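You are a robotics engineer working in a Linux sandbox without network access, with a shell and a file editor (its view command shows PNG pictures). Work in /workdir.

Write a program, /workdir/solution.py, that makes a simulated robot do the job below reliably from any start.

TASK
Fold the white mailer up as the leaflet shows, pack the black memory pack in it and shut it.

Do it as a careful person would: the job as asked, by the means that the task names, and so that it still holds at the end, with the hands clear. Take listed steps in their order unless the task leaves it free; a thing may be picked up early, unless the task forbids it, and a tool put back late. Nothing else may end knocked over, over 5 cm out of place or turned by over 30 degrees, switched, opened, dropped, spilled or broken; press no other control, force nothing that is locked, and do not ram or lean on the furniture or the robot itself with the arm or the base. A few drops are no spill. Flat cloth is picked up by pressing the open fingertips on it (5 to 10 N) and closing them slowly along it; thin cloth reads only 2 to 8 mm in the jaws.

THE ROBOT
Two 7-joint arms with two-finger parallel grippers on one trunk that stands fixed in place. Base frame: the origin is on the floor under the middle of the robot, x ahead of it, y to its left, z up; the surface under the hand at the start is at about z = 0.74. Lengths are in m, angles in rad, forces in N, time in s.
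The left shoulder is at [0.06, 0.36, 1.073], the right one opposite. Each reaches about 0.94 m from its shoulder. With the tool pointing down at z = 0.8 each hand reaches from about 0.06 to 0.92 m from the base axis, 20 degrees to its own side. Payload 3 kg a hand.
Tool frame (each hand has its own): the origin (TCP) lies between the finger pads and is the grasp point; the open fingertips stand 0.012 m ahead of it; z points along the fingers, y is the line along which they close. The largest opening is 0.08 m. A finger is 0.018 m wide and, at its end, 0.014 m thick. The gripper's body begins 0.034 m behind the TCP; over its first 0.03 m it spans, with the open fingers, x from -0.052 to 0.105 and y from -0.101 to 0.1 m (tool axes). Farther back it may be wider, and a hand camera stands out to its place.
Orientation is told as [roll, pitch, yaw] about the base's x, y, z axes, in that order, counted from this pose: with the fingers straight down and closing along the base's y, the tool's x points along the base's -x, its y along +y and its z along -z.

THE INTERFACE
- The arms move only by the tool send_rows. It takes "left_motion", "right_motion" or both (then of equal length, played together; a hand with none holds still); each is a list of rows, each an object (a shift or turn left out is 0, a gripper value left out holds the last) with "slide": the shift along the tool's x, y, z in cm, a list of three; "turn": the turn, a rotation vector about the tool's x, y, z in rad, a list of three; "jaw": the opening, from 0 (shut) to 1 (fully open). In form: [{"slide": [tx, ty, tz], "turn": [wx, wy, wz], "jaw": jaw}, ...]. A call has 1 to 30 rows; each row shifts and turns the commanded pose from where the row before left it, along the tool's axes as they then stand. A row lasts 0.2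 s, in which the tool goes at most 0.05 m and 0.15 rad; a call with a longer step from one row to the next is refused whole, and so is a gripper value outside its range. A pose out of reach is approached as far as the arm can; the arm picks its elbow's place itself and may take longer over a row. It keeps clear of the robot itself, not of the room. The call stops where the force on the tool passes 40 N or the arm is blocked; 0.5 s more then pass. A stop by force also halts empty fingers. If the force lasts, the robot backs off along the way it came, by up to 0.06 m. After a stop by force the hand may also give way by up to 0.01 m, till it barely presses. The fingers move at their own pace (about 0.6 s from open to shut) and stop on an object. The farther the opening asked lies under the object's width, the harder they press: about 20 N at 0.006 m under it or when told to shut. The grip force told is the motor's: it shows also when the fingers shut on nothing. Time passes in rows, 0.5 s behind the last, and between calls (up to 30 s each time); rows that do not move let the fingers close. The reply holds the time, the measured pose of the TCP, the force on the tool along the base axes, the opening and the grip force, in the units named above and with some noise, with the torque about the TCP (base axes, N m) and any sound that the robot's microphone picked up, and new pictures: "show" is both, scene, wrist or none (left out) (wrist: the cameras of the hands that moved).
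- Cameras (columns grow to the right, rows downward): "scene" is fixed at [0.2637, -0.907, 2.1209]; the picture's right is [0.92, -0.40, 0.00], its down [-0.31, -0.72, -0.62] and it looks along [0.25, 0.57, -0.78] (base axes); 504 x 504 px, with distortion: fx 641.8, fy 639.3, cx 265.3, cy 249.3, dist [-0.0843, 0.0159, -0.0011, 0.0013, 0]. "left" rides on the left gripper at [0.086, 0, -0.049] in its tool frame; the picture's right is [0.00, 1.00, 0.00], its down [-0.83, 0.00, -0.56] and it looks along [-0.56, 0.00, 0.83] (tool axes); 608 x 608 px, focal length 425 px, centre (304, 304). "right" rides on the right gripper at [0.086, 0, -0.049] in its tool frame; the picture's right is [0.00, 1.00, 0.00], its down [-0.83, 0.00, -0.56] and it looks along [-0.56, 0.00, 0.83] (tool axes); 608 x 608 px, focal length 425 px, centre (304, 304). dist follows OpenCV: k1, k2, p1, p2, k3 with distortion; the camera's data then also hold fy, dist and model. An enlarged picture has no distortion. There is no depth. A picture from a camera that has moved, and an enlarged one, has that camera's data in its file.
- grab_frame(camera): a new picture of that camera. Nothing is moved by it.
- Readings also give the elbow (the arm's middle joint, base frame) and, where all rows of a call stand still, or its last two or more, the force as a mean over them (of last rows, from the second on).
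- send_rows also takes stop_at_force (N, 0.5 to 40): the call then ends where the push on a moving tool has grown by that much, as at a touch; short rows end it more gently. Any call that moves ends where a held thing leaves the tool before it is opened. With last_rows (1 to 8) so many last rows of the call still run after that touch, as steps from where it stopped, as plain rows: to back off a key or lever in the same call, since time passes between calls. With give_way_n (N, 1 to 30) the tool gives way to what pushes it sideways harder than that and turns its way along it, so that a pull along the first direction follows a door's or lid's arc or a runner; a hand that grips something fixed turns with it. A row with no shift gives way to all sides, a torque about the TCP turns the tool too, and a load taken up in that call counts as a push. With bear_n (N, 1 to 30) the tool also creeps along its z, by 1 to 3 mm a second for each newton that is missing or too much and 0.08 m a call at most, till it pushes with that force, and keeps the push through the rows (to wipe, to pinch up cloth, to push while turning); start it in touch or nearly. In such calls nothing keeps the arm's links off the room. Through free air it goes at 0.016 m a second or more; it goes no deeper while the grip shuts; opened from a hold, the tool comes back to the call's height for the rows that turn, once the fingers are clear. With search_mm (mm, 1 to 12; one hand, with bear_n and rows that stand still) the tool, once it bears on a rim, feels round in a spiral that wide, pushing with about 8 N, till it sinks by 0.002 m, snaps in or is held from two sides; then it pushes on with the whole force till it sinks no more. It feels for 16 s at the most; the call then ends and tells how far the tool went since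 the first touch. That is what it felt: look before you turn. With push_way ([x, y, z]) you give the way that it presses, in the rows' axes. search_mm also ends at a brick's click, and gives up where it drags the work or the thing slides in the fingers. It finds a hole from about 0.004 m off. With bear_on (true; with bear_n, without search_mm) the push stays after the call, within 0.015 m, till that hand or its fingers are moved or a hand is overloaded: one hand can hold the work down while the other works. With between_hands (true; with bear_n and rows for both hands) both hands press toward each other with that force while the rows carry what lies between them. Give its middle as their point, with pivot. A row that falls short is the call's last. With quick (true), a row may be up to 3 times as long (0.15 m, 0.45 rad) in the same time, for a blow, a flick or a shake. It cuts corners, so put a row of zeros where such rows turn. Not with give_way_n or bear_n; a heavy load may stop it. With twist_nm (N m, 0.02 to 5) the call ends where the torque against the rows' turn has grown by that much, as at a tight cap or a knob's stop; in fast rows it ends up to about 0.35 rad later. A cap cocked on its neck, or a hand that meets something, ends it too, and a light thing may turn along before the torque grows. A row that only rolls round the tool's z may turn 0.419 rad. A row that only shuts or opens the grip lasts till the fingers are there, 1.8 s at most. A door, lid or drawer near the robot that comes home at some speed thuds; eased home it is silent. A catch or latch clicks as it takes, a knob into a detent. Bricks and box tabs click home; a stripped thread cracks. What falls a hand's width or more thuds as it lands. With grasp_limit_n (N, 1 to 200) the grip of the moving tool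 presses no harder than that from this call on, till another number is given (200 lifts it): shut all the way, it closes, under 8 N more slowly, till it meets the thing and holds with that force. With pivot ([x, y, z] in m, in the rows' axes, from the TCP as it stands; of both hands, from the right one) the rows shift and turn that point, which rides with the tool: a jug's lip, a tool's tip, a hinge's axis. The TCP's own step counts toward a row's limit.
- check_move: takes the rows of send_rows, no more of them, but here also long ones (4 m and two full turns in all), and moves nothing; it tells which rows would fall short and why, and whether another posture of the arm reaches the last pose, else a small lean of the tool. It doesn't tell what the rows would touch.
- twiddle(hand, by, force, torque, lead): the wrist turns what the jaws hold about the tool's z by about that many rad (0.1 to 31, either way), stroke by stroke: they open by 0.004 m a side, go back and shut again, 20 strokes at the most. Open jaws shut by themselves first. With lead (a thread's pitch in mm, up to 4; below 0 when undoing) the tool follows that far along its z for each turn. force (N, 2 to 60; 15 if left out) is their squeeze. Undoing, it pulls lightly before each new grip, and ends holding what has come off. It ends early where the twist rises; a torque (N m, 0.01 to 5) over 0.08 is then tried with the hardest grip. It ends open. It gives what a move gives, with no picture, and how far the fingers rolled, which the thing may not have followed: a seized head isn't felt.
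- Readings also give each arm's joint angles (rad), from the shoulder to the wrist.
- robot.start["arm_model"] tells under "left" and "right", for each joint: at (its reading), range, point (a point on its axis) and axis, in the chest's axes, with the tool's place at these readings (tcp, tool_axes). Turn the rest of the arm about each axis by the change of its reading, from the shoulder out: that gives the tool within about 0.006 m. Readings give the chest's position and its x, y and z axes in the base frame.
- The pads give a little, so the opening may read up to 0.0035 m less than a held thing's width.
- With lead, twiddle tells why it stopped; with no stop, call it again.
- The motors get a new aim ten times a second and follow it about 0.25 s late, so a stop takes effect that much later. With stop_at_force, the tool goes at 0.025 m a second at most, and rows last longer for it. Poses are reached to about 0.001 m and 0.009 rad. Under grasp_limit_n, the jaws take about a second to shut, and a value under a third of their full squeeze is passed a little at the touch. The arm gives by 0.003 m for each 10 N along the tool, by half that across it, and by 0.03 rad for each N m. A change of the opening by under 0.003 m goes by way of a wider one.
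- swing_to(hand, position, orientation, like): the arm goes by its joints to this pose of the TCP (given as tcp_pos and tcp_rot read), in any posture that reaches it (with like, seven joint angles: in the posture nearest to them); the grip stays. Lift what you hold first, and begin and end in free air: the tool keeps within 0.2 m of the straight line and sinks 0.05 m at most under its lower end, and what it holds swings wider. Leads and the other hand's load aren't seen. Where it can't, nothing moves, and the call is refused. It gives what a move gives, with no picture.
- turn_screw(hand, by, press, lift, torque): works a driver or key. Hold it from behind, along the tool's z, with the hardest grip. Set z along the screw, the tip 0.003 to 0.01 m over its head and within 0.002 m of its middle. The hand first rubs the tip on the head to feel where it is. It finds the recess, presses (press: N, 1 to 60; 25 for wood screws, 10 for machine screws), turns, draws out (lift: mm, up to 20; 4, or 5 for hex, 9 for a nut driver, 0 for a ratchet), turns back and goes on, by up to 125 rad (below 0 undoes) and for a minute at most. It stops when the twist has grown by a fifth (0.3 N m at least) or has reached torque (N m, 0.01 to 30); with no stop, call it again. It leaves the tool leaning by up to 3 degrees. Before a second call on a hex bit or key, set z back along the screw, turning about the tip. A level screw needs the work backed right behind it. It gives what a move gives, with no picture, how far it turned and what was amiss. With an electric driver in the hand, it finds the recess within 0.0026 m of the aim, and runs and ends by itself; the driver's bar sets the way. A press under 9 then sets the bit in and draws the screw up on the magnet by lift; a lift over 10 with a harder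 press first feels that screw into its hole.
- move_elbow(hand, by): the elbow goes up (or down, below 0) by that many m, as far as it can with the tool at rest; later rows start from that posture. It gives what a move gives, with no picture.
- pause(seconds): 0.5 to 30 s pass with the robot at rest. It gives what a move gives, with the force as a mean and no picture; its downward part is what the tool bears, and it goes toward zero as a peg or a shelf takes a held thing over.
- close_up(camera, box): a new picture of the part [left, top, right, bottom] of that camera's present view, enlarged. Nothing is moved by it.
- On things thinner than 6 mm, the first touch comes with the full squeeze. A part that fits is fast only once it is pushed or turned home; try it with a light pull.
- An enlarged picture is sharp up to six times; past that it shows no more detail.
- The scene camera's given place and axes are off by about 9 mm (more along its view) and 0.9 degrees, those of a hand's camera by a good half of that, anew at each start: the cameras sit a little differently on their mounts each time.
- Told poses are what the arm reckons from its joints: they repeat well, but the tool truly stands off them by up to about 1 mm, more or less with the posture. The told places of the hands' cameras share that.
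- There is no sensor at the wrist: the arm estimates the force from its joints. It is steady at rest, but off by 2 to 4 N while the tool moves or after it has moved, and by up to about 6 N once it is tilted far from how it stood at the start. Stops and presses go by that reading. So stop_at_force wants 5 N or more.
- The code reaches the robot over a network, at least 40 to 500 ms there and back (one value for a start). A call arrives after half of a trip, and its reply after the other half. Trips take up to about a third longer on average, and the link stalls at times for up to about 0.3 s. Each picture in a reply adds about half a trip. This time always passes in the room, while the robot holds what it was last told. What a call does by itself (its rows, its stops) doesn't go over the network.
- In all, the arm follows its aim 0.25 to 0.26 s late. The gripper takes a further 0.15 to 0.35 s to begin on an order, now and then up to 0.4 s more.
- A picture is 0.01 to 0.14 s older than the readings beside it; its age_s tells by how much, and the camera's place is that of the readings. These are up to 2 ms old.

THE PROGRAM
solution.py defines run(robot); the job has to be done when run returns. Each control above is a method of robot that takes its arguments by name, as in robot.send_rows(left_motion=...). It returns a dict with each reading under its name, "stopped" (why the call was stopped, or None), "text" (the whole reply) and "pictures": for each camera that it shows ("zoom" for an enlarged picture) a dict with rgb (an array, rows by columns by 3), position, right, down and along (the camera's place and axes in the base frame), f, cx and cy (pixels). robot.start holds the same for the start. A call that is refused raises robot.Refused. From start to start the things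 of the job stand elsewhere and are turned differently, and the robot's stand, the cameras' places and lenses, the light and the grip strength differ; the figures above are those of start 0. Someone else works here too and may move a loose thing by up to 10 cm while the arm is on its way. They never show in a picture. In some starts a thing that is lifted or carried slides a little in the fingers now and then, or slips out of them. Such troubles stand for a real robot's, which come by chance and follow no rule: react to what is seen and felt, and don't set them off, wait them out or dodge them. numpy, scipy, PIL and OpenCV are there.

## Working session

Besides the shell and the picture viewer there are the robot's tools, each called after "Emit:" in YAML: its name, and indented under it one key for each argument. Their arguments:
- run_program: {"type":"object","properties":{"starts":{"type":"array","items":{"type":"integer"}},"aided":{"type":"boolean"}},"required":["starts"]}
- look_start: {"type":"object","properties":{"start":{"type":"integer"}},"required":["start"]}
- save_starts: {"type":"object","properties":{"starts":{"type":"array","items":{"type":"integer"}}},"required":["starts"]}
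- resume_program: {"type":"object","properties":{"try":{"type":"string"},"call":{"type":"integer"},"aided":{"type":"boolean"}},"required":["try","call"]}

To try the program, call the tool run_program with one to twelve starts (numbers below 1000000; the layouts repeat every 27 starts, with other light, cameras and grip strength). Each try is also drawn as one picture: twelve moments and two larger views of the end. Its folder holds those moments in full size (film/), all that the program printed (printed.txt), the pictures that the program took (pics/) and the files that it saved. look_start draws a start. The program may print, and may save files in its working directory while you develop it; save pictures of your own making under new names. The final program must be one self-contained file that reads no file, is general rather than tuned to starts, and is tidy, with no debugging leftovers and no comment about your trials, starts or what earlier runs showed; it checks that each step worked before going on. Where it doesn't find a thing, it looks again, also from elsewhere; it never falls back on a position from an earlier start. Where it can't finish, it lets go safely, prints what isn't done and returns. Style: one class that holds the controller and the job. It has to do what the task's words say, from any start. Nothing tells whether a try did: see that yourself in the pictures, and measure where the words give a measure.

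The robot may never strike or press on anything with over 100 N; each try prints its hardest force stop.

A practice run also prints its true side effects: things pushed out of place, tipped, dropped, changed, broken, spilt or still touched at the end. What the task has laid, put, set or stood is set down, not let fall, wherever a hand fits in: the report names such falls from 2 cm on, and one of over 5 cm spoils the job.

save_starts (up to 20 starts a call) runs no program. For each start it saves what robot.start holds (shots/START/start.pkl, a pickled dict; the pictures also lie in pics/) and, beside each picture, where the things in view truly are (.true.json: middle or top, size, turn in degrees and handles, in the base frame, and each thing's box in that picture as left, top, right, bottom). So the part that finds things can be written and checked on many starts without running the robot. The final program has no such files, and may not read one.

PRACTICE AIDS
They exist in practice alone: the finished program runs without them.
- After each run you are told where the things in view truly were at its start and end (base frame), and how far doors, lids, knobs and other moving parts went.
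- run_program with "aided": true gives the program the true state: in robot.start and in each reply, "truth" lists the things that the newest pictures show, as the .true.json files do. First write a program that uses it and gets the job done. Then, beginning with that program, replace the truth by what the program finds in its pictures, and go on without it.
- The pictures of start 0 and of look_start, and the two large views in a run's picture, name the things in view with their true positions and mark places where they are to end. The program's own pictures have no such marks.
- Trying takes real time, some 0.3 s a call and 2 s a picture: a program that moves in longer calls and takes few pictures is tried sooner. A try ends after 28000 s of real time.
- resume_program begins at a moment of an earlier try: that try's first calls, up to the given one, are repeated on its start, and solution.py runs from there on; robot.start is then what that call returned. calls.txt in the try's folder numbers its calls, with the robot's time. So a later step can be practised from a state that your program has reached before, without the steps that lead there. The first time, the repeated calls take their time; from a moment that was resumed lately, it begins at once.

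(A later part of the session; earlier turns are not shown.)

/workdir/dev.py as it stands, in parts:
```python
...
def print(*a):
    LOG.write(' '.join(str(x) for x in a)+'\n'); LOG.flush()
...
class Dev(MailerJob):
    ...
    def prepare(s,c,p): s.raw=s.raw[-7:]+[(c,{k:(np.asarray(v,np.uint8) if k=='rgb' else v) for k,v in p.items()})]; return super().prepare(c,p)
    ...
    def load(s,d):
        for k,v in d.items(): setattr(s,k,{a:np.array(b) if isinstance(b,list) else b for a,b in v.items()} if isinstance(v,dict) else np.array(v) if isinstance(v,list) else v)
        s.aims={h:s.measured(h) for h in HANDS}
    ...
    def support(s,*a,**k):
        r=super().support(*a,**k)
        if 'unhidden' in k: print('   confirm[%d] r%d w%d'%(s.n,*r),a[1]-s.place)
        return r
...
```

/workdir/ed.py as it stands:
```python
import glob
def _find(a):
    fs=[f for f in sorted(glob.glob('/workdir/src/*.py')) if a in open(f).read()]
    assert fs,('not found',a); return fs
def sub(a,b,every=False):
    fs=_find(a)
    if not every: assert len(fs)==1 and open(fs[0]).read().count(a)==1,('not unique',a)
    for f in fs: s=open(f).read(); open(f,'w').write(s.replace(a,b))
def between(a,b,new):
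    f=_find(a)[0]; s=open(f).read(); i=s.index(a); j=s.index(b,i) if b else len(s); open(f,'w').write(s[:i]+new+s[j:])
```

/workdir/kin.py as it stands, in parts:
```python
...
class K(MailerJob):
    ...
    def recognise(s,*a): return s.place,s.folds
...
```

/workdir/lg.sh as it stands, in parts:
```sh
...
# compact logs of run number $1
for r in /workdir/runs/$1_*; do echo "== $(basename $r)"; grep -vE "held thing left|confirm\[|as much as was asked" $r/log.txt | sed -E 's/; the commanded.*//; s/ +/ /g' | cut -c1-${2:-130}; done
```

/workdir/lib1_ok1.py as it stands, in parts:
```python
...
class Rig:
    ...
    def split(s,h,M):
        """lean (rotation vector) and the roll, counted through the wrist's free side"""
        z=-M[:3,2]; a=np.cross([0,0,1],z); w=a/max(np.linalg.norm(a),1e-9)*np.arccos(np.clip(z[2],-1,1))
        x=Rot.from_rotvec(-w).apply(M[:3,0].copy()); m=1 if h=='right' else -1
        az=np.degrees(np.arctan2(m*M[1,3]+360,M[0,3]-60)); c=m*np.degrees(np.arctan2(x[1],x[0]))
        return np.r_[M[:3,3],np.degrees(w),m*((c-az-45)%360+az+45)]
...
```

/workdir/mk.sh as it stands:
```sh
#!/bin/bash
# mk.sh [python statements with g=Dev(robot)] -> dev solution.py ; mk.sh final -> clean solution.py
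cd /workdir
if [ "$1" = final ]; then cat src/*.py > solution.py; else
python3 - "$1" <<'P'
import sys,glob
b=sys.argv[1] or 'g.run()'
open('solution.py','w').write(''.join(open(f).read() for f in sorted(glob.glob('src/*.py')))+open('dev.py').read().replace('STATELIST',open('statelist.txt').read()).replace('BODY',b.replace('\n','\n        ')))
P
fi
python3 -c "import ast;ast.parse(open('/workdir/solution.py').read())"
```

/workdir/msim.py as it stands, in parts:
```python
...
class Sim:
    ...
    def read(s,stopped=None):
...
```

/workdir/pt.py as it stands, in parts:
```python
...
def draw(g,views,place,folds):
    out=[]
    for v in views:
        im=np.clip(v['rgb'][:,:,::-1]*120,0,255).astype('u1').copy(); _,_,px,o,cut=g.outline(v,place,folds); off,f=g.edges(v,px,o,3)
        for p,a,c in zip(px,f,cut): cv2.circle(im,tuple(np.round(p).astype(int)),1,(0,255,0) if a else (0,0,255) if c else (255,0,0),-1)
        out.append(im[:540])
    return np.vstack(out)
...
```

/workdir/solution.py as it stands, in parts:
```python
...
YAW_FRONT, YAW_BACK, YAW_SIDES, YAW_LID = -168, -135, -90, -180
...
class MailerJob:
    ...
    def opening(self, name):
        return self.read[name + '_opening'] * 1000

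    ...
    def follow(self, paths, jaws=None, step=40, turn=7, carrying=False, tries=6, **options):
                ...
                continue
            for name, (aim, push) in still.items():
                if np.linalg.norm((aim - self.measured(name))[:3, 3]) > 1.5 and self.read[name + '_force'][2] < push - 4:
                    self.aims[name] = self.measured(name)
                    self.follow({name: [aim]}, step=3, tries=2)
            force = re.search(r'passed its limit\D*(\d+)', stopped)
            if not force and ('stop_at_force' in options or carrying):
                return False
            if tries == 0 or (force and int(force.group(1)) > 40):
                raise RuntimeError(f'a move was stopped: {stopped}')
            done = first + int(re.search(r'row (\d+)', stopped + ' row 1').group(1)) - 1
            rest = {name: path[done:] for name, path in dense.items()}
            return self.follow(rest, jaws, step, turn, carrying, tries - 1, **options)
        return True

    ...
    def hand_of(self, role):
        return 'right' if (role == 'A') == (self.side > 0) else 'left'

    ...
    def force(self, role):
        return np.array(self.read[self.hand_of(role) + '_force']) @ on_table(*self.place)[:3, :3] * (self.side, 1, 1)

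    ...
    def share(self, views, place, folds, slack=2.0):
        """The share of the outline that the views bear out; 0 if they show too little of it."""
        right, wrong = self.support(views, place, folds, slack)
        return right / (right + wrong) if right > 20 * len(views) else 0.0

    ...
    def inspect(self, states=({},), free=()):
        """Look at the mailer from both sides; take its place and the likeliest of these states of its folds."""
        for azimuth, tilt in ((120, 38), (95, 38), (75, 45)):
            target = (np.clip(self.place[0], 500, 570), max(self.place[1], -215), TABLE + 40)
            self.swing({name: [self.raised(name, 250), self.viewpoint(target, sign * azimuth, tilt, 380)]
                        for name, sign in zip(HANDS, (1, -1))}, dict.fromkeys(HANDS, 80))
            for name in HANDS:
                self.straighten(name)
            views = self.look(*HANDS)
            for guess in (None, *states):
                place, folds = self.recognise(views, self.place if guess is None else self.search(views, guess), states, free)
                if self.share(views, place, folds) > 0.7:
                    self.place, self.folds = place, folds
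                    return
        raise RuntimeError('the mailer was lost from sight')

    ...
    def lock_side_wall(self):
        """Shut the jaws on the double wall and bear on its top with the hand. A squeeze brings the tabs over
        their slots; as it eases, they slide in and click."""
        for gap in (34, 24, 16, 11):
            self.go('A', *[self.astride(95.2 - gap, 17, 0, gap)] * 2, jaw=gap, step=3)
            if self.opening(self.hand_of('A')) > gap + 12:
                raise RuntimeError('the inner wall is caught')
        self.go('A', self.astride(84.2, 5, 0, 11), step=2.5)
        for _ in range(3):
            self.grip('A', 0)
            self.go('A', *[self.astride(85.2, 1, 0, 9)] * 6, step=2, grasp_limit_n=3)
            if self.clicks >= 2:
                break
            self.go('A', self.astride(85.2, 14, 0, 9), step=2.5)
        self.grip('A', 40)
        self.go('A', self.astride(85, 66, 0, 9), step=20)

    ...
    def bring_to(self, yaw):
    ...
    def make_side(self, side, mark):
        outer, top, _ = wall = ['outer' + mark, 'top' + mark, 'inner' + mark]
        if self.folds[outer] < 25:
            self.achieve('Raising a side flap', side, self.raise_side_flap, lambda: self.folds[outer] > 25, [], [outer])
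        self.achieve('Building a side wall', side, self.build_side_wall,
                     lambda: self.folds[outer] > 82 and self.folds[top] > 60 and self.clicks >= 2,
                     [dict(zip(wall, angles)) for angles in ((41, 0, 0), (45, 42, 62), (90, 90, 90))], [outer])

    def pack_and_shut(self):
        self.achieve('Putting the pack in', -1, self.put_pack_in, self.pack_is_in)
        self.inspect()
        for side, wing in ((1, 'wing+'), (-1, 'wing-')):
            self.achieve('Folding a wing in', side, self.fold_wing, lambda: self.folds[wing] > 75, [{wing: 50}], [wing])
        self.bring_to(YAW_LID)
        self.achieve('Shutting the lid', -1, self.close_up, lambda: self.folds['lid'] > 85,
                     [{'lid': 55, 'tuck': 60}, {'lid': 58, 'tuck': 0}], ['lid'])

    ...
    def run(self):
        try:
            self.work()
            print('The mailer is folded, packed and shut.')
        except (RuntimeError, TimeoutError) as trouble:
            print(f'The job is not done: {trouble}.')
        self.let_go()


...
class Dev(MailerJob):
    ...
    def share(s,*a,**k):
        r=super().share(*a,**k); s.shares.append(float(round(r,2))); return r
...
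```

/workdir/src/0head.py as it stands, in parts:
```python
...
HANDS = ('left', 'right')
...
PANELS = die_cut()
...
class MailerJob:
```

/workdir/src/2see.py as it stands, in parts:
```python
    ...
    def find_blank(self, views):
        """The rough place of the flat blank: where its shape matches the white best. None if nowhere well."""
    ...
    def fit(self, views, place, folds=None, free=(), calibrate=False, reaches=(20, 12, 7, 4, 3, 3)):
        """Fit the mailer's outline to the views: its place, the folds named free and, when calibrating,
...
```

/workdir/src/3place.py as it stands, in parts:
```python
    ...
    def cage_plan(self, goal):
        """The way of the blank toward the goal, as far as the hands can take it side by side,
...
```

```bash
cd /workdir && cat pv.py; awk '$1>=37 && $1<=45' runs/049_start303/trace.txt | sed -E 's/ q \[.*//; s/ +/ /g' | cut -c1-150; grep -h "held thing" runs/049_start303/log.txt | head -3 | cut -c1-200; ls runs/051_start305/*.pkl | tr '\n' ' '
```

```text
import pickle,glob,numpy as np,cv2,importlib.util,sys,os
src=''.join(open(f).read() for f in sorted(glob.glob('/workdir/src/*.py'))); M={}; exec(src,M); globals().update({k:v for k,v in M.items() if not k.startswith('__')})
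np.set_printoptions(precision=1,suppress=True,linewidth=200)
TN={'front':'front wall','back':'back wall','lid':'lid','tuck':'tuck flap'}
for _m,_w in(('+','right'),('-','left')):
    for _a,_b in(('front ear','front ear'),('back ear','back ear'),('outer','outer wall'),('top','wall top'),('inner','inner wall'),('wing','lid wing')): TN[_a+_m]=_w+' '+_b
def load(f):
    d=pickle.load(open(f,'rb')); g=MailerJob.__new__(MailerJob); g.read=d['read']; g.mounts=d['mounts']; g.offsets=d['offsets']
    g.place,g.folds=d['expect'][0].copy(),dict(d['expect'][1]); views=[g.prepare(c,p) for c,p in d['raw'][-2:]]
    m=d['th'].get('white mailer'); tp=None if m is None else np.r_[np.array(m['centre'][:2])*1000+d['bias'][:2],g.place[2]+wrap(m['yaw']-g.place[2])]
    tf={**g.folds,**{k:d['th'][v]['now'] for k,v in TN.items() if v in d['th']}}
    return g,views,tp,tf,d
37 62 pick_pack:697 A[278.8 -13.4 260.1] F[ 1. 0. -1.] j80.0 g0 B[-227.4 -243.5 44.7] F[ 1. -0. -1.] j69.9 g0
38 64 pick_pack:698 A[278.8 -13.4 260.2] F[ 1. 0. -1.] j80.0 g0 B[-227.6 -243. 12.6] F[ 3. -1. -2.] j69.9 g0
39 67 pick_pack:699 A[278.8 -13.3 260.1] F[ 1. 0. -1.] j80.0 g0 B[-227.7 -242.9 12.3] F[ 0. -0. -1.] j51.6 g39
40 69 park_pack:721 A[278.6 -13. 260.1] F[ 1. 0. -1.] j80.0 g0 B[-314.3 -223.3 29.2] F[ 2. 0. -2.] j0.0 g29
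41 70 locate_pack:671 A[278.9 -13.3 260.1] F[ 1. -0. -1.] j80.0 g0 B[-313.1 -224.3 29.5] F[ 1. -0. -0.] j0.0 g29
42 73 locate_pack:673 A[278.6 -13.2 260.1] F[-0. 0. -0.] j80.0 g0 B[-293.6 -252. 283.2] F[3. 2. 1.] j79.5 g0
43 74 locate_pack:674 A[278.8 -13.3 260.1] F[-0. 0. -1.] j80.0 g0 B[-293.6 -252. 283. ] F[ 3. 2. -0.] j79.5 g0
45 78 pick_pack:691 A[278.9 -13.5 260.2] F[-1. -0. -0.] j80.0 g0 B[-247.6 -240.6 75.1] F[3. 1. 1.] j79.5 g0
   [40] park_pack:721 stopped in row 8 (left hand): the held thing left the tool; the commanded pose is now the measured one
   [272] lock_side_wall:1018 stopped in row 2 (left hand): the held thing left the tool; the commanded pose is now the measured one
   [340] lock_side_wall:1018 stopped in row 2 (right hand): the held thing left the tool; the commanded pose is now the measured one
runs/051_start305/dump065.pkl runs/051_start305/dump116.pkl runs/051_start305/dump130.pkl runs/051_start305/dump157.pkl runs/051_start305/dump172.pkl runs/051_start305/dump195.pkl runs/051_start305/dump219.pkl runs/051_start305/dump244.pkl runs/051_start305/dump277.pkl runs/051_start305/dump320.pkl runs/051_start305/dump345.pkl runs/051_start305/dump381.pkl runs/051_start305/dump402.pkl runs/051_start305/dump410.pkl runs/051_start305/dump435.pkl runs/051_start305/dump460.pkl runs/051_start305/dump475.pkl runs/051_start305/dump510.pkl 
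```

```bash
cd /workdir && cat > ov2.py <<'E'
from pt import *
ims=[]
for f,fr in (('051_start305/dump244',['outer-']),('051_start305/dump116',['front']),('049_start277/dump159',['back'])):
    g,views,tp,tf,d=load('runs/%s.pkl'%f)
    p,fo=g.recognise(views,g.place,[{}],fr)
    print(f,[g.support([v],p,fo) for v in views],p,{k:round(v) for k,v in fo.items() if abs(v)>1})
    ims.append(draw(g,views,p,fo)[:,60:580])
cv2.imwrite('v/a.png',np.hstack(ims))
E
python3 ov2.py
```

```text
051_start305/dump244 [(np.float64(199.41979188658297), np.float64(50.0)), (np.float64(213.46967221805244), np.float64(38.0))] [466.8 -11.7 -90. ] {'front': 87, 'back': 76, 'front ear+': 87, 'back ear+': 87, 'front ear-': 89, 'back ear-': 83, 'outer-': 42}
051_start305/dump116 [(np.float64(180.11856154166162), np.float64(106.0)), (np.float64(213.1795896361582), np.float64(4.0))] [ 477.1  -14.1 -167.1] {'front': 85, 'front ear+': -9, 'front ear-': -8}
049_start277/dump159 [(np.float64(179.865618273383), np.float64(102.0)), (np.float64(175.18558066524565), np.float64(14.0))] [ 512.7  -59.6 -136.4] {'front': 84, 'back': 88, 'front ear+': -8, 'back ear+': -14, 'front ear-': -8, 'back ear-': -13}
```

View /workdir/v/a.png

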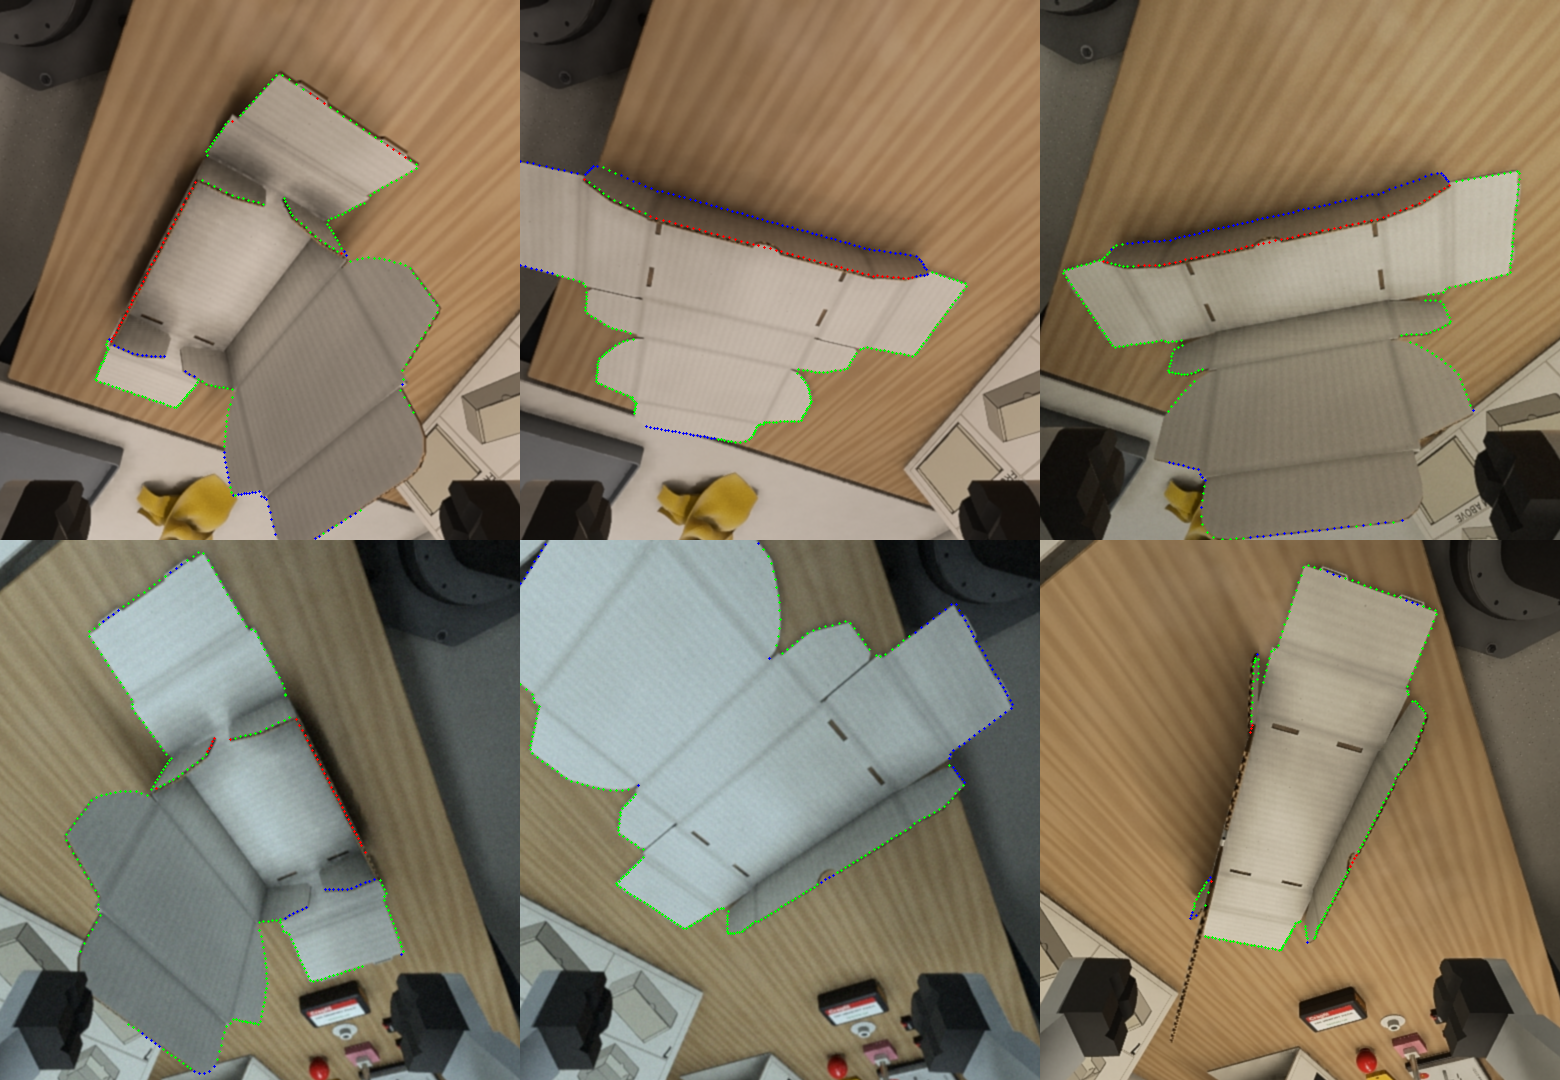

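```bash
cd /workdir && grep -h "blocked" runs/0[45]*/log.txt | sed -E 's/; the commanded.*//' | cut -c1-150 | head -20; python3 - <<'E'
from ed import *
sub("if self.share(views, place, folds) > 0.7:","if self.share(views, place, folds) > 0.6:")
sub("""            if self.opening(self.hand_of('A')) > gap + 12:
""","""            if self.opening(name) > gap + 12 and self.read[name + '_finger_force'] > 10:
""")
sub('''        their slots; as it eases, they slide in and click."""
''','''        their slots; as it eases, they slide in and click."""
        name = self.hand_of('A')
''')
sub("""        outer, top, _ = wall = ['outer' + mark, 'top' + mark, 'inner' + mark]
""","""        outer, top, _ = wall = ['outer' + mark, 'top' + mark, 'inner' + mark]
        self.bring_to(YAW_SIDES)
""")
sub("""    def pack_and_shut(self):
""","""    def pack_and_shut(self):
        self.bring_to(YAW_SIDES)
""")
E
grep -h "inner wall is caught" -B3 runs/04[0-8]*/log.txt | cut -c1-140; for r in runs/04[5-7]*; do grep -H -B1 "let_go" $r/trace.txt | grep lock_side | sed -E 's/ q \[.*//; s/ +/ /g' | cut -c1-170; done
./mk.sh final; python3 -m pyflakes solution.py; python3 - <<'E'
import re,ast
s=open('/workdir/solution.py').read()
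names=set(re.findall(r'def (\w+)',s))|set(re.findall(r'^([A-Z_]+)\b',s,re.M))|set(re.findall(r'self\.(\w+) =',s))
print([n for n in names if len(re.findall(r'\b'+n+r'\b',s))<2]); print(max(map(len,s.split('\n'))), len(s.split('\n')))
print([l for l in s.split('\n') if '#' in l and '----' not in l]); print(re.findall(r'open\(|pickle|truth',s))
E
```

```text
   [201] fold_ears:957 stopped in row 5 (left hand): the arm was blocked (arm near the other arm)
   [203] fold_ears:957 stopped in row 1 (left hand): the arm was blocked (arm near the other arm)
   [205] fold_ears:957 stopped in row 1 (left hand): the arm was blocked (arm near the other arm)
   [207] fold_ears:957 stopped in row 1 (left hand): the arm was blocked (arm near the other arm)
   [209] fold_ears:957 stopped in row 1 (left hand): the arm was blocked (arm near the other arm)
   [211] fold_ears:957 stopped in row 1 (left hand): the arm was blocked (arm near the other arm)
   [213] fold_ears:957 stopped in row 1 (left hand): the arm was blocked (arm near the other arm)
Folding the ears in: a move was stopped: stopped in row 1 (left hand): the arm was blocked (arm near the other arm)
   [216] let_go:1162 stopped in row 7 (right hand): the arm was blocked
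   [218] let_go:1162 stopped in row 2 (left hand): the arm was blocked (arm near the other arm)
   [219] let_go:1162 stopped in row 2 (left hand): the arm was blocked (arm near the other arm)
   [220] let_go:1162 stopped in row 2 (left hand): the arm was blocked (arm near the other arm)
   [221] let_go:1162 stopped in row 2 (left hand): the arm was blocked (arm near the other arm)
Drawing the right hand back: a move was stopped: stopped in row 2 (left hand): the arm was blocked (arm near the other arm)
   [185] fold_ears:957 stopped in row 5 (left hand): the arm was blocked (arm near the other arm)
   [187] fold_ears:957 stopped in row 2 (left hand): the arm was blocked (arm near the other arm)
   [189] fold_ears:957 stopped in row 2 (left hand): the arm was blocked (arm near the other arm)
   [190] fold_ears:957 stopped in row 2 (left hand): the arm was blocked (arm near the other arm)
   [191] fold_ears:957 stopped in row 1 (left hand): the arm was blocked (arm near the other arm)
   [192] fold_ears:957 stopped in row 1 (left hand): the arm was blocked (arm near the other arm)
   peek[288] gather_side_wall:1010 err [ 1.2  1.2 -0.2] tilt 0 | front 86/90 be- 86/88 o- 51/85 t- 46/43 i- 61/63
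   peek[291] gather_side_wall:1010 err [ 0.2  1.2 -0.2] tilt 0 | front 86/90 be- 86/89 o- 51/86 t- 46/43 i- 61/63
   peek[294] gather_side_wall:1011 err [ 0.2  1.2 -0.2] tilt 0 | front 86/90 be- 86/89 o- 51/86 t- 46/41 i- 61/90
Building a side wall: the inner wall is caught.
--
   peek[325] gather_side_wall:1010 err [-0.1  1.2 -0.1] tilt 0 | front 86/90 be- 86/88 o- 51/85 t- 42/36 i- 62/67
   peek[328] gather_side_wall:1010 err [-0.1  1.2 -0.1] tilt 0 | front 86/90 be- 86/88 o- 51/85 t- 42/36 i- 62/67
   peek[331] gather_side_wall:1011 err [-1.1  2.2  0.9] tilt 0 | front 86/90 be- 86/88 o- 51/86 t- 42/35 i- 62/68
Building a side wall: the inner wall is caught.
runs/046_start5/trace.txt-296 653 lock_side_wall:1017 A[79.6 -5.1 16.3] F[-9. 0. 1.] j40.3 g25 B[-56. -56.7 25.6] F[ 3. -1. 17.] j2.7 g27
runs/046_start5/trace.txt-334 723 lock_side_wall:1017 A[87.2 -3.8 16. ] F[-3. 1. 1.] j32.0 g23 B[-59.8 -56.1 25.8] F[-4. -2. 16.] j2.7 g27
['__init__']
134 1250
[]
[]
python3.13: No module named pyflakes
```

```bash
cd /workdir && python3 - <<'E'
from ed import *
sub("if tries == 0 or (force and int(force.group(1)) > 40):","if tries == 0 or 'blocked' in stopped or (force and int(force.group(1)) > 40):")
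sub("except (RuntimeError, TimeoutError) as trouble:","except Exception as trouble:")
E
./mk.sh final && python3 kin.py "chain((500,-13))" | cut -c1-300 && tail -22 solution.py && cp solution.py final_v1.py
```

```text
(500, -13) -168 -135: B s A s C C{'6-5 fold_ears:958': 28} f D{'5-5 roll_inne:999': 31} D{'5-5 gather_si:1012': 23} F f E E s G t=606
                     [{'lid': 55, 'tuck': 60}, {'lid': 58, 'tuck': 0}], ['lid'])

    def work(self):
        self.survey()
        self.park_pack()
        self.lay_out()
        self.make_walls_and_ears()
        self.make_side(-1, '-')
        self.make_side(1, '+')
        self.pack_and_shut()

    def run(self):
        try:
            self.work()
            print('The mailer is folded, packed and shut.')
        except Exception as trouble:
            print(f'The job is not done: {trouble}.')
        self.let_go()


def run(robot):
    MailerJob(robot).run()
```

Emit:
run_program:
  starts: [282,285,286,287]

```text
start 282: the program ran to its end; ended at 873 s after 499 calls; force stops 0; side effects: none; picture: runs/052_start282/film.png
truly, at the start (base frame, m): white mailer middle [0.472, -0.123, 0.741], turned -100.0 degrees; black memory pack middle [0.448, 0.191, 0.753], turned -105.0 degrees; white mailer inside top [0.476, -0.124, 0.743], turned -100.0 degrees; white mailer right back ear middle [0.533, -0.25, 0.741], turned to 0.0 degrees (shut 90.0, open 0.0); white mailer right lid wing middle [0.618, -0.25, 0.741], turned to 0.0 degrees (shut 90.0, open 0.0); white mailer right outer wall middle [0.452, -0.242, 0.741], turned to -0.0 degrees (shut 90.0, open 0.0); white mailer right wall top middle [0.447, -0.271, 0.741], turned to 0.0 degrees (shut 90.0, open 0.0); white mailer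 back wall middle [0.554, -0.137, 0.741], turned to -0.0 degrees (shut 90.0, open 0.0); white mailer lid middle [0.634, -0.15, 0.741], turned to -0.0 degrees (shut 90.0, open 0.0); white mailer right inner wall middle [0.442, -0.3, 0.741], turned to 0.0 degrees (shut 90.0, open 0.0); white mailer tuck flap middle [0.711, -0.163, 0.741], turned to -0.0 degrees (shut 90.0, open 0.0); white mailer left inner wall middle [0.501, 0.054, 0.741], turned to 0.0 degrees (shut 90.0, open 0.0); mailer leaflet middle [0.901, 0.008, 0.873], turned -99.0 degrees; white dust washer middle [0.563, 0.362, 0.746], turned 90.0 degrees; white mailer right front ear middle [0.372, -0.223, 0.741], turned to -0.0 degrees (shut 90.0, open 0.0); white mailer left back ear middle [0.571, -0.024, 0.741], turned to 0.0 degrees (shut 90.0, open 0.0)
truly, at the end (base frame, m): white mailer middle [0.525, -0.058, 0.741], turned -180.0 degrees; white mailer right wall top middle [0.435, -0.058, 0.794], turned to 92.6 degrees (shut 90.0, open 0.0); white mailer lid middle [0.525, -0.058, 0.792], turned to 91.0 degrees (shut 90.0, open 0.0); white mailer right front ear middle [0.435, -0.026, 0.767], turned to 89.5 degrees (shut 90.0, open 0.0); white mailer front wall middle [0.525, -0.001, 0.768], turned to 89.0 degrees (shut 90.0, open 0.0); white mailer tuck flap middle [0.525, -0.004, 0.767], turned to 88.5 degrees (shut 90.0, open 0.0); white mailer right back ear middle [0.435, -0.089, 0.766], turned to 89.5 degrees (shut 90.0, open 0.0); white mailer back wall middle [0.526, -0.113, 0.768], turned to 91.4 degrees (shut 90.0, open 0.0); white mailer right lid wing middle [0.445, -0.058, 0.773], turned to 94.0 degrees (shut 90.0, open 0.0); white mailer right inner wall middle [0.439, -0.058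, 0.768], turned to 86.7 degrees (shut 90.0, open 0.0); white mailer right outer wall middle [0.432, -0.058, 0.768], turned to 89.5 degrees (shut 90.0, open 0.0); white mailer left wall top middle [0.616, -0.057, 0.795], turned to 85.8 degrees (shut 90.0, open 0.0); white mailer left inner wall middle [0.612, -0.057, 0.769], turned to 93.4 degrees (shut 90.0, open 0.0); white mailer left outer wall middle [0.619, -0.057, 0.768], turned to 89.5 degrees (shut 90.0, open 0.0); microswitch middle [0.445, 0.377, 0.745], turned -97.0 degrees; microswitch middle [0.496, 0.378, 0.745], turned -93.0 degrees
truly, parts that move: white mailer right back ear turns from 90 (shut) to 0 (open) degrees: 0 at the start, -27.9 to 141.3 on the way, 89.5 at the end; white mailer right lid wing turns from 90 (shut) to 0 (open) degrees: 0 at the start, 0 to 158.5 on the way, 94 at the end; white mailer right outer wall turns from 90 (shut) to 0 (open) degrees: -0 at the start, -0 to 90.5 on the way, 89.5 at the end; white mailer right wall top turns from 90 (shut) to 0 (open) degrees: 0 at the start, 0 to 95.4 on the way, 92.6 at the end; white mailer back wall turns from 90 (shut) to 0 (open) degrees: -0 at the start, -0 to 148.2 on the way, 91.4 at the end; white mailer lid turns from 90 (shut) to 0 (open) degrees: -0 at the start, -4.2 to 91 on the way, 91 at the end; white mailer right inner wall turns from 90 (shut) to 0 (open) degrees: 0 at the start, 0 to 106.2 on the way, 86.7 at the end; white mailer tuck flap turns from 90 (shut) to 0 (open) degrees: -0 at the start, -0 to 118.8 on the way, 88.5 at the end
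The mailer is folded, packed and shut.

start 285: the program ran to its end; ended at 1043 s after 616 calls; force stops 0; side effects: none; picture: runs/052_start285/film.png
truly, at the start (base frame, m): white mailer middle [0.614, -0.21, 0.741], turned -123.0 degrees; black memory pack middle [0.605, 0.102, 0.753], turned -60.0 degrees; white mailer inside top [0.617, -0.212, 0.743], turned -123.0 degrees; microswitch middle [0.595, 0.228, 0.745], turned -97.0 degrees; microswitch middle [0.646, 0.228, 0.745], turned -93.0 degrees; white mailer right front ear middle [0.483, -0.263, 0.741], turned to -0.0 degrees (shut 90.0, open 0.0); white dust washer middle [0.713, 0.212, 0.746], turned 90.0 degrees; steel stick middle [0.713, 0.286, 0.784], turned -90.0 degrees; white mailer right wall top middle [0.533, -0.336, 0.741], turned to 0.0 degrees (shut 90.0, open 0.0); white mailer right outer wall middle [0.549, -0.311, 0.741], turned to -0.0 degrees (shut 90.0, open 0.0); white mailer right inner wall middle [0.517, -0.361, 0.741], turned to 0.0 degrees (shut 90.0, open 0.0); microswitch middle [0.594, 0.296, 0.745], turned -86.0 degrees; microswitch middle [0.646, 0.296, 0.745], turned -81.0 degrees; pink stick holder middle [0.713, 0.286, 0.747], turned -90.0 degrees; white mailer front wall middle [0.544, -0.165, 0.741], turned to 0.0 degrees (shut 90.0, open 0.0); white mailer right back ear middle [0.621, -0.35, 0.741], turned to 0.0 degrees (shut 90.0, open 0.0)
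truly, at the end (base frame, m): white mailer right wall top middle [0.492, -0.204, 0.794], turned to 90.6 degrees (shut 90.0, open 0.0); white mailer right front ear middle [0.492, -0.172, 0.767], turned to 89.5 degrees (shut 90.0, open 0.0); white mailer lid middle [0.582, -0.205, 0.792], turned to 91.0 degrees (shut 90.0, open 0.0); white mailer right lid wing middle [0.501, -0.204, 0.773], turned to 92.2 degrees (shut 90.0, open 0.0); white mailer front wall middle [0.582, -0.148, 0.768], turned to 89.0 degrees (shut 90.0, open 0.0); white mailer tuck flap middle [0.582, -0.151, 0.767], turned to 88.6 degrees (shut 90.0, open 0.0); white mailer right inner wall middle [0.496, -0.204, 0.768], turned to 88.6 degrees (shut 90.0, open 0.0); white mailer right outer wall middle [0.488, -0.204, 0.768], turned to 89.5 degrees (shut 90.0, open 0.0); white mailer back wall middle [0.582, -0.26, 0.768], turned to 91.4 degrees (shut 90.0, open 0.0); white mailer left wall top middle [0.672, -0.205, 0.795], turned to 86.2 degrees (shut 90.0, open 0.0); white mailer left inner wall middle [0.668, -0.205, 0.769], turned to 93.0 degrees (shut 90.0, open 0.0); white mailer left outer wall middle [0.675, -0.205, 0.768], turned to 89.5 degrees (shut 90.0, open 0.0); grey cloth tray middle [0.54, -0.642, 0.753], turned -90.0 degrees; microswitch middle [0.595, 0.228, 0.745], turned -97.0 degrees
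truly, parts that move: white mailer right front ear turns from 90 (shut) to 0 (open) degrees: -0 at the start, -22.4 to 148.6 on the way, 89.5 at the end; white mailer right wall top turns from 90 (shut) to 0 (open) degrees: 0 at the start, -0.2 to 96 on the way, 90.6 at the end; white mailer right outer wall turns from 90 (shut) to 0 (open) degrees: -0 at the start, -0.8 to 90.5 on the way, 89.5 at the end; white mailer right inner wall turns from 90 (shut) to 0 (open) degrees: 0 at the start, -0.1 to 108.1 on the way, 88.6 at the end; white mailer front wall turns from 90 (shut) to 0 (open) degrees: 0 at the start, 0 to 144.3 on the way, 89 at the end; white mailer right back ear turns from 90 (shut) to 0 (open) degrees: 0 at the start, -28.6 to 142.8 on the way, 89.5 at the end; white mailer back wall turns from 90 (shut) to 0 (open) degrees: -0 at the start, -0.4 to 148.4 on the way, 91.4 at the end; white mailer left front ear turns from 90 (shut) to 0 (open) degrees: -0 at the start, -22.4 to 151.7 on the way, 89.5 at the end
The mailer is folded, packed and shut.

start 286: the program ran to its end; ended at 958 s after 506 calls; force stops 2, the hardest at 40 N; side effects: none; picture: runs/052_start286/film.png
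truly, at the start (base frame, m): white mailer middle [0.535, -0.226, 0.741], turned -69.0 degrees; black memory pack middle [0.569, 0.095, 0.753], turned 52.0 degrees; white mailer inside top [0.538, -0.225, 0.743], turned -69.0 degrees; white mailer right front ear middle [0.499, -0.362, 0.741], turned to -0.0 degrees (shut 90.0, open 0.0); white mailer right outer wall middle [0.577, -0.338, 0.741], turned to -0.0 degrees (shut 90.0, open 0.0); white mailer right wall top middle [0.588, -0.366, 0.741], turned to 0.0 degrees (shut 90.0, open 0.0); white mailer front wall middle [0.457, -0.256, 0.741], turned to 0.0 degrees (shut 90.0, open 0.0); white mailer right inner wall middle [0.598, -0.394, 0.741], turned to 0.0 degrees (shut 90.0, open 0.0); white mailer left inner wall middle [0.471, -0.059, 0.741], turned to 0.0 degrees (shut 90.0, open 0.0); white mailer left wall top middle [0.481, -0.086, 0.741], turned to 0.0 degrees (shut 90.0, open 0.0); grey cloth tray middle [0.44, -0.592, 0.753], turned -90.0 degrees; white mailer left outer wall middle [0.492, -0.114, 0.741], turned to -0.0 degrees (shut 90.0, open 0.0); white mailer right back ear middle [0.652, -0.304, 0.741], turned to 0.0 degrees (shut 90.0, open 0.0); white mailer left front ear middle [0.418, -0.148, 0.741], turned to -0.0 degrees (shut 90.0, open 0.0); white mailer left back ear middle [0.57, -0.09, 0.741], turned to 0.0 degrees (shut 90.0, open 0.0); white mailer back wall middle [0.612, -0.197, 0.741], turned to -0.0 degrees (shut 90.0, open 0.0)
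truly, at the end (base frame, m): white mailer right wall top middle [0.458, -0.156, 0.794], turned to 92.1 degrees (shut 90.0, open 0.0); white mailer lid middle [0.548, -0.157, 0.792], turned to 91.0 degrees (shut 90.0, open 0.0); white mailer right front ear middle [0.458, -0.124, 0.767], turned to 89.5 degrees (shut 90.0, open 0.0); white mailer front wall middle [0.548, -0.1, 0.768], turned to 88.9 degrees (shut 90.0, open 0.0); white mailer tuck flap middle [0.548, -0.103, 0.767], turned to 88.6 degrees (shut 90.0, open 0.0); white mailer back wall middle [0.547, -0.212, 0.768], turned to 91.4 degrees (shut 90.0, open 0.0); white mailer right back ear middle [0.457, -0.187, 0.766], turned to 89.5 degrees (shut 90.0, open 0.0); white mailer right lid wing middle [0.467, -0.156, 0.773], turned to 93.5 degrees (shut 90.0, open 0.0); white mailer right inner wall middle [0.461, -0.156, 0.768], turned to 87.1 degrees (shut 90.0, open 0.0); white mailer right outer wall middle [0.454, -0.156, 0.768], turned to 89.5 degrees (shut 90.0, open 0.0); white mailer left wall top middle [0.638, -0.157, 0.795], turned to 86.8 degrees (shut 90.0, open 0.0); white mailer left lid wing middle [0.629, -0.157, 0.773], turned to 92.7 degrees (shut 90.0, open 0.0); white mailer left inner wall middle [0.634, -0.157, 0.769], turned to 92.4 degrees (shut 90.0, open 0.0); white mailer left outer wall middle [0.641, -0.157, 0.768], turned to 89.5 degrees (shut 90.0, open 0.0); grey cloth tray middle [0.44, -0.592, 0.753], turned -90.0 degrees; microswitch middle [0.495, 0.277, 0.745], turned -97.0 degrees
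truly, parts that move: white mailer right front ear turns from 90 (shut) to 0 (open) degrees: -0 at the start, -14 to 149.9 on the way, 89.5 at the end; white mailer right outer wall turns from 90 (shut) to 0 (open) degrees: -0 at the start, -0 to 90.5 on the way, 89.5 at the end; white mailer right wall top turns from 90 (shut) to 0 (open) degrees: 0 at the start, 0 to 96.9 on the way, 92.1 at the end; white mailer front wall turns from 90 (shut) to 0 (open) degrees: 0 at the start, 0 to 141.4 on the way, 88.9 at the end; white mailer right inner wall turns from 90 (shut) to 0 (open) degrees: 0 at the start, 0 to 109.4 on the way, 87.1 at the end; white mailer left inner wall turns from 90 (shut) to 0 (open) degrees: 0 at the start, 0 to 122.5 on the way, 92.4 at the end; white mailer left wall top turns from 90 (shut) to 0 (open) degrees: 0 at the start, -0.4 to 87.6 on the way, 86.8 at the end; white mailer left outer wall turns from 90 (shut) to 0 (open) degrees: -0 at the start, -3.1 to 90.5 on the way, 89.5 at the end
The mailer is folded, packed and shut.

start 287: the program ran to its end; ended at 884 s after 518 calls; force stops 1, the hardest at 40 N; side effects: none; picture: runs/052_start287/film.png
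truly, at the start (base frame, m): white mailer middle [0.591, -0.176, 0.741], turned 175.0 degrees; black memory pack middle [0.53, 0.088, 0.753], turned -44.0 degrees; white mailer inside top [0.591, -0.18, 0.743], turned 175.0 degrees; white mailer right lid wing middle [0.474, -0.332, 0.741], turned to 0.0 degrees (shut 90.0, open 0.0); white mailer right back ear middle [0.469, -0.247, 0.741], turned to 0.0 degrees (shut 90.0, open 0.0); white mailer lid middle [0.575, -0.34, 0.741], turned to -0.0 degrees (shut 90.0, open 0.0); white mailer back wall middle [0.583, -0.259, 0.741], turned to -0.0 degrees (shut 90.0, open 0.0); white mailer right outer wall middle [0.472, -0.165, 0.741], turned to -0.0 degrees (shut 90.0, open 0.0); white mailer tuck flap middle [0.568, -0.418, 0.741], turned to 0.0 degrees (shut 90.0, open 0.0); white mailer right wall top middle [0.442, -0.162, 0.741], turned to 0.0 degrees (shut 90.0, open 0.0); white mailer right inner wall middle [0.413, -0.159, 0.741], turned to 0.0 degrees (shut 90.0, open 0.0); white mailer right front ear middle [0.485, -0.084, 0.741], turned to -0.0 degrees (shut 90.0, open 0.0); white mailer left lid wing middle [0.676, -0.351, 0.741], turned to 0.0 degrees (shut 90.0, open 0.0); white mailer left back ear middle [0.697, -0.269, 0.741], turned to 0.0 degrees (shut 90.0, open 0.0); white mailer front wall middle [0.599, -0.094, 0.741], turned to 0.0 degrees (shut 90.0, open 0.0); white mailer left outer wall middle [0.71, -0.188, 0.741], turned to -0.0 degrees (shut 90.0, open 0.0)
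truly, at the end (base frame, m): white mailer middle [0.496, -0.158, 0.741], turned -180.0 degrees; white mailer right wall top middle [0.406, -0.158, 0.794], turned to 91.0 degrees (shut 90.0, open 0.0); white mailer lid middle [0.496, -0.158, 0.792], turned to 91.0 degrees (shut 90.0, open 0.0); white mailer right front ear middle [0.406, -0.126, 0.767], turned to 89.5 degrees (shut 90.0, open 0.0); white mailer front wall middle [0.496, -0.101, 0.768], turned to 88.9 degrees (shut 90.0, open 0.0); white mailer tuck flap middle [0.496, -0.104, 0.767], turned to 88.6 degrees (shut 90.0, open 0.0); white mailer back wall middle [0.496, -0.214, 0.768], turned to 91.4 degrees (shut 90.0, open 0.0); white mailer right lid wing middle [0.415, -0.158, 0.773], turned to 93.6 degrees (shut 90.0, open 0.0); white mailer right back ear middle [0.406, -0.189, 0.766], turned to 89.5 degrees (shut 90.0, open 0.0); white mailer right inner wall middle [0.41, -0.158, 0.768], turned to 88.2 degrees (shut 90.0, open 0.0); white mailer right outer wall middle [0.403, -0.158, 0.768], turned to 89.5 degrees (shut 90.0, open 0.0); white mailer left wall top middle [0.586, -0.158, 0.795], turned to 86.0 degrees (shut 90.0, open 0.0); white mailer left lid wing middle [0.577, -0.157, 0.773], turned to 92.7 degrees (shut 90.0, open 0.0); white mailer left inner wall middle [0.583, -0.158, 0.769], turned to 93.2 degrees (shut 90.0, open 0.0); white mailer left outer wall middle [0.59, -0.158, 0.768], turned to 89.5 degrees (shut 90.0, open 0.0); grey cloth tray middle [0.44, -0.592, 0.753], turned -90.0 degrees
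truly, parts that move: white mailer right lid wing turns from 90 (shut) to 0 (open) degrees: 0 at the start, 0 to 158.2 on the way, 93.6 at the end; white mailer right back ear turns from 90 (shut) to 0 (open) degrees: 0 at the start, -29.5 to 148.1 on the way, 89.5 at the end; white mailer lid turns from 90 (shut) to 0 (open) degrees: -0 at the start, -5.2 to 91 on the way, 91 at the end; white mailer back wall turns from 90 (shut) to 0 (open) degrees: -0 at the start, -0.1 to 148.6 on the way, 91.4 at the end; white mailer right outer wall turns from 90 (shut) to 0 (open) degrees: -0 at the start, -0.2 to 90.5 on the way, 89.5 at the end; white mailer tuck flap turns from 90 (shut) to 0 (open) degrees: 0 at the start, 0 to 123.1 on the way, 88.6 at the end; white mailer right wall top turns from 90 (shut) to 0 (open) degrees: 0 at the start, -1.3 to 94 on the way, 91 at the end; white mailer right inner wall turns from 90 (shut) to 0 (open) degrees: 0 at the start, -0.9 to 110.3 on the way, 88.2 at the end
The mailer is folded, packed and shut.
```

```bash
cd /workdir; cmp solution.py final_v1.py; ls runs/052_start285 runs/052_start285/pics | tr '\n' ' ' | sed 's/[0-9a-z_]*\.json//g' | cut -c1-2000; echo; for s in 282 285 286 287; do echo $s; awk '{ if ($4=="pause" && p=="") {}; if (prev!="" && $4=="pause" && $2-prev>2.5) printf "%d:%.0f ", $1, $2-prev; prev=$2 }' runs/052_start$s/calls.txt; echo; done
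```

```text
runs/052_start285: calls.txt film film.png pics printed.txt solution.py  runs/052_start285/pics:  000_left.png  000_right.png  000_scene.png  004_left.png  005_right.png  009_left.png  010_right.png  015_right.png  018_right.png  022_right.png  027_left.png  031_left.png  035_left.png  040_left.png  044_left.png  059_left.png  063_left.png  064_right.png  078_left.png  079_right.png  093_left.png  094_right.png  098_left.png  099_right.png  111_left.png  112_right.png  125_left.png  126_right.png  129_left.png  130_right.png  141_left.png  142_right.png  154_left.png  155_right.png  159_left.png  160_right.png  171_left.png  172_right.png  175_left.png  176_right.png  188_left.png  189_right.png  193_right.png  197_right.png  200_right.png  205_left.png  208_left.png  211_left.png  216_left.png  217_right.png  246_left.png  247_right.png  251_left.png  252_right.png  262_left.png  263_right.png  268_left.png  269_right.png  291_left.png  292_right.png  295_left.png  296_right.png  306_left.png  307_right.png  310_left.png  311_right.png  331_left.png  332_right.png  335_left.png  336_right.png  357_left.png  358_right.png  361_left.png  362_right.png  383_left.png  384_right.png  387_left.png  388_right.png  431_left.png  432_right.png  435_left.png  436_right.png  474_left.png  476_right.png  479_left.png  480_right.png  501_left.png  502_right.png  505_left.png  506_right.png  536_left.png  537_right.png  541_left.png  544_left.png  558_left.png  559_right.png  563_left.png  566_left.png  567_right.png  570_left.png  571_right.png  592_left.png  593_right.png  596_left.png  597_right.png  619_left.png  620_right.png  623_left.png  624_right.png  635_left.png  636_right.png  639_left.png  640_right.png  673_left.png  674_right.png 

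282
132:9 172:8 205:7 210:7 229:7 234:7 259:4 327:4 414:8 439:8 477:6 492:8 
285
203:9 245:9 276:7 281:6 299:7 304:7 329:4 441:4 527:8 552:8 590:7 609:9 
286
130:9 170:9 202:7 207:7 226:7 231:7 256:4 328:4 420:8 445:8 482:7 499:9 
287
140:8 182:8 215:7 220:7 238:6 243:6 268:4 338:4 431:8 456:8 492:7 511:8 
```

View /workdir/runs/052_start285/film.png

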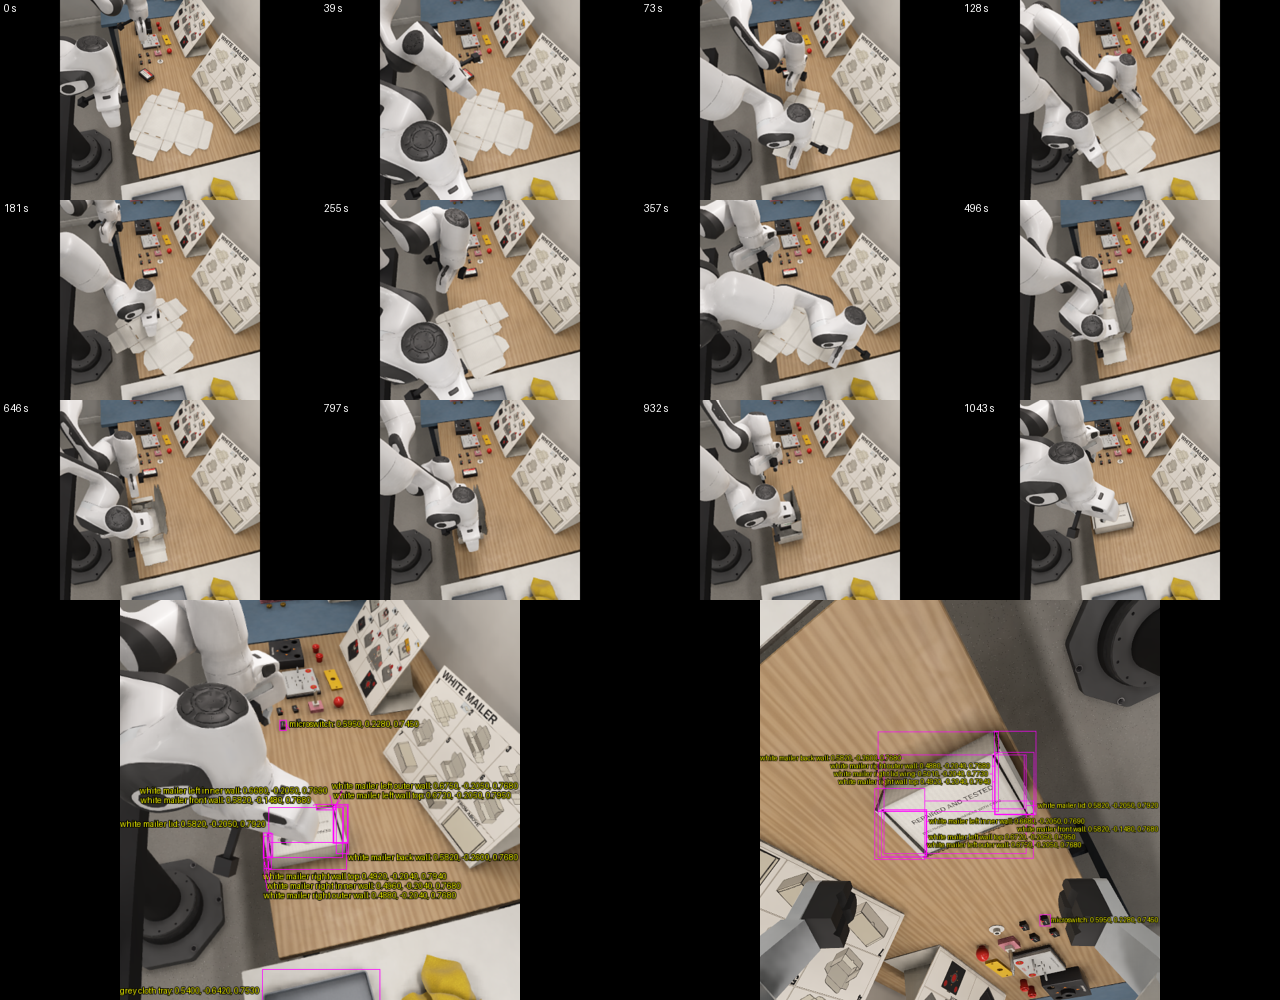

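```bash
cd /workdir && cat runs/052_start285/pics/078_left.json | cut -c1-600; cat > seq.py <<'E'
from pv import *
import json
from PIL import Image
g=MailerJob.__new__(MailerJob); g.read={'left_opening':.08,'right_opening':.08}; g.mounts={h:np.zeros(6) for h in HANDS}; g.offsets={h:np.zeros(3) for h in HANDS}; g.folds=dict.fromkeys(PANELS,0.0)
def V(r,n,h):
    j=json.load(open('runs/%s/pics/%03d_%s.json'%(r,n,h))); j['rgb']=np.array(Image.open('runs/%s/pics/%03d_%s.png'%(r,n,h)))[...,:3]; return g.prepare(h,j)
r=sys.argv[1]; g.table_edge=470; g.site=np.array([555.,-213])
for n in map(int,sys.argv[2:]):
    vs=[V(r,n,'left'),V(r,n+1,'right')]; p=g.find_blank(vs)
    if p is None: print(n,None); continue
    p=g.fit(vs,p)[0]; g.place=p; pl,c=g.cage_plan(np.r_[g.site,-168]); print(n,p,None if c is None else (pl[-1],c,len(pl)))
E
python3 seq.py 052_start285 4 78 93 111 125 141 154 171 188
```

```text
{"position": [0.433, -0.0071, 1.0791], "right": [0.8643, 0.503, 0.0006], "down": [0.3964, -0.6817, 0.615], "along": [0.3098, -0.5313, -0.7885], "f": 425.0, "cx": 304.0, "cy": 304.0, "age_s": 0.049}
4 [ 606.2 -212.1 -121.8] (array([ 547. , -205.7, -163.4]), {'left': (-146.3, -54), 'right': (146.3, 54)}, 37)
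78 [ 580.6 -236.3 -147.7] (array([ 575.8, -231.6, -151.3]), {'left': (-146.3, -54), 'right': (146.3, 54)}, 8)
93 [ 568.7 -226.4 -147.1] (array([ 561. , -218.2, -158.1]), {'left': (-146.3, -54), 'right': (146.3, 54)}, 22)
111 [ 563.3 -218.6 -155.7] (array([ 561.5, -217.2, -158.2]), {'left': (-146.3, -54), 'right': (146.3, 54)}, 9)
125 [ 559.7 -215.  -155.7] (array([ 558.1, -214. , -159.7]), {'left': (-146.3, -54), 'right': (146.3, 54)}, 14)
141 [ 558.7 -214.1 -158.1] (array([ 558. , -213.8, -159.9]), {'left': (-146.3, -54), 'right': (146.3, 54)}, 8)
154 [ 556.6 -212.9 -158.1] (array([ 556.1, -212.7, -160.6]), {'left': (-146.3, -54), 'right': (146.3, 54)}, 11)
171 [ 556.4 -212.4 -159.1] (array([ 555., -213., -168.]), {'left': (146.3, -54), 'right': (-82.5, 213)}, 41)
188 [ 554.3 -210.7 -167. ] (array([ 555., -213., -168.]), {'left': (146.3, -54), 'right': (-82.5, 213)}, 41)
```

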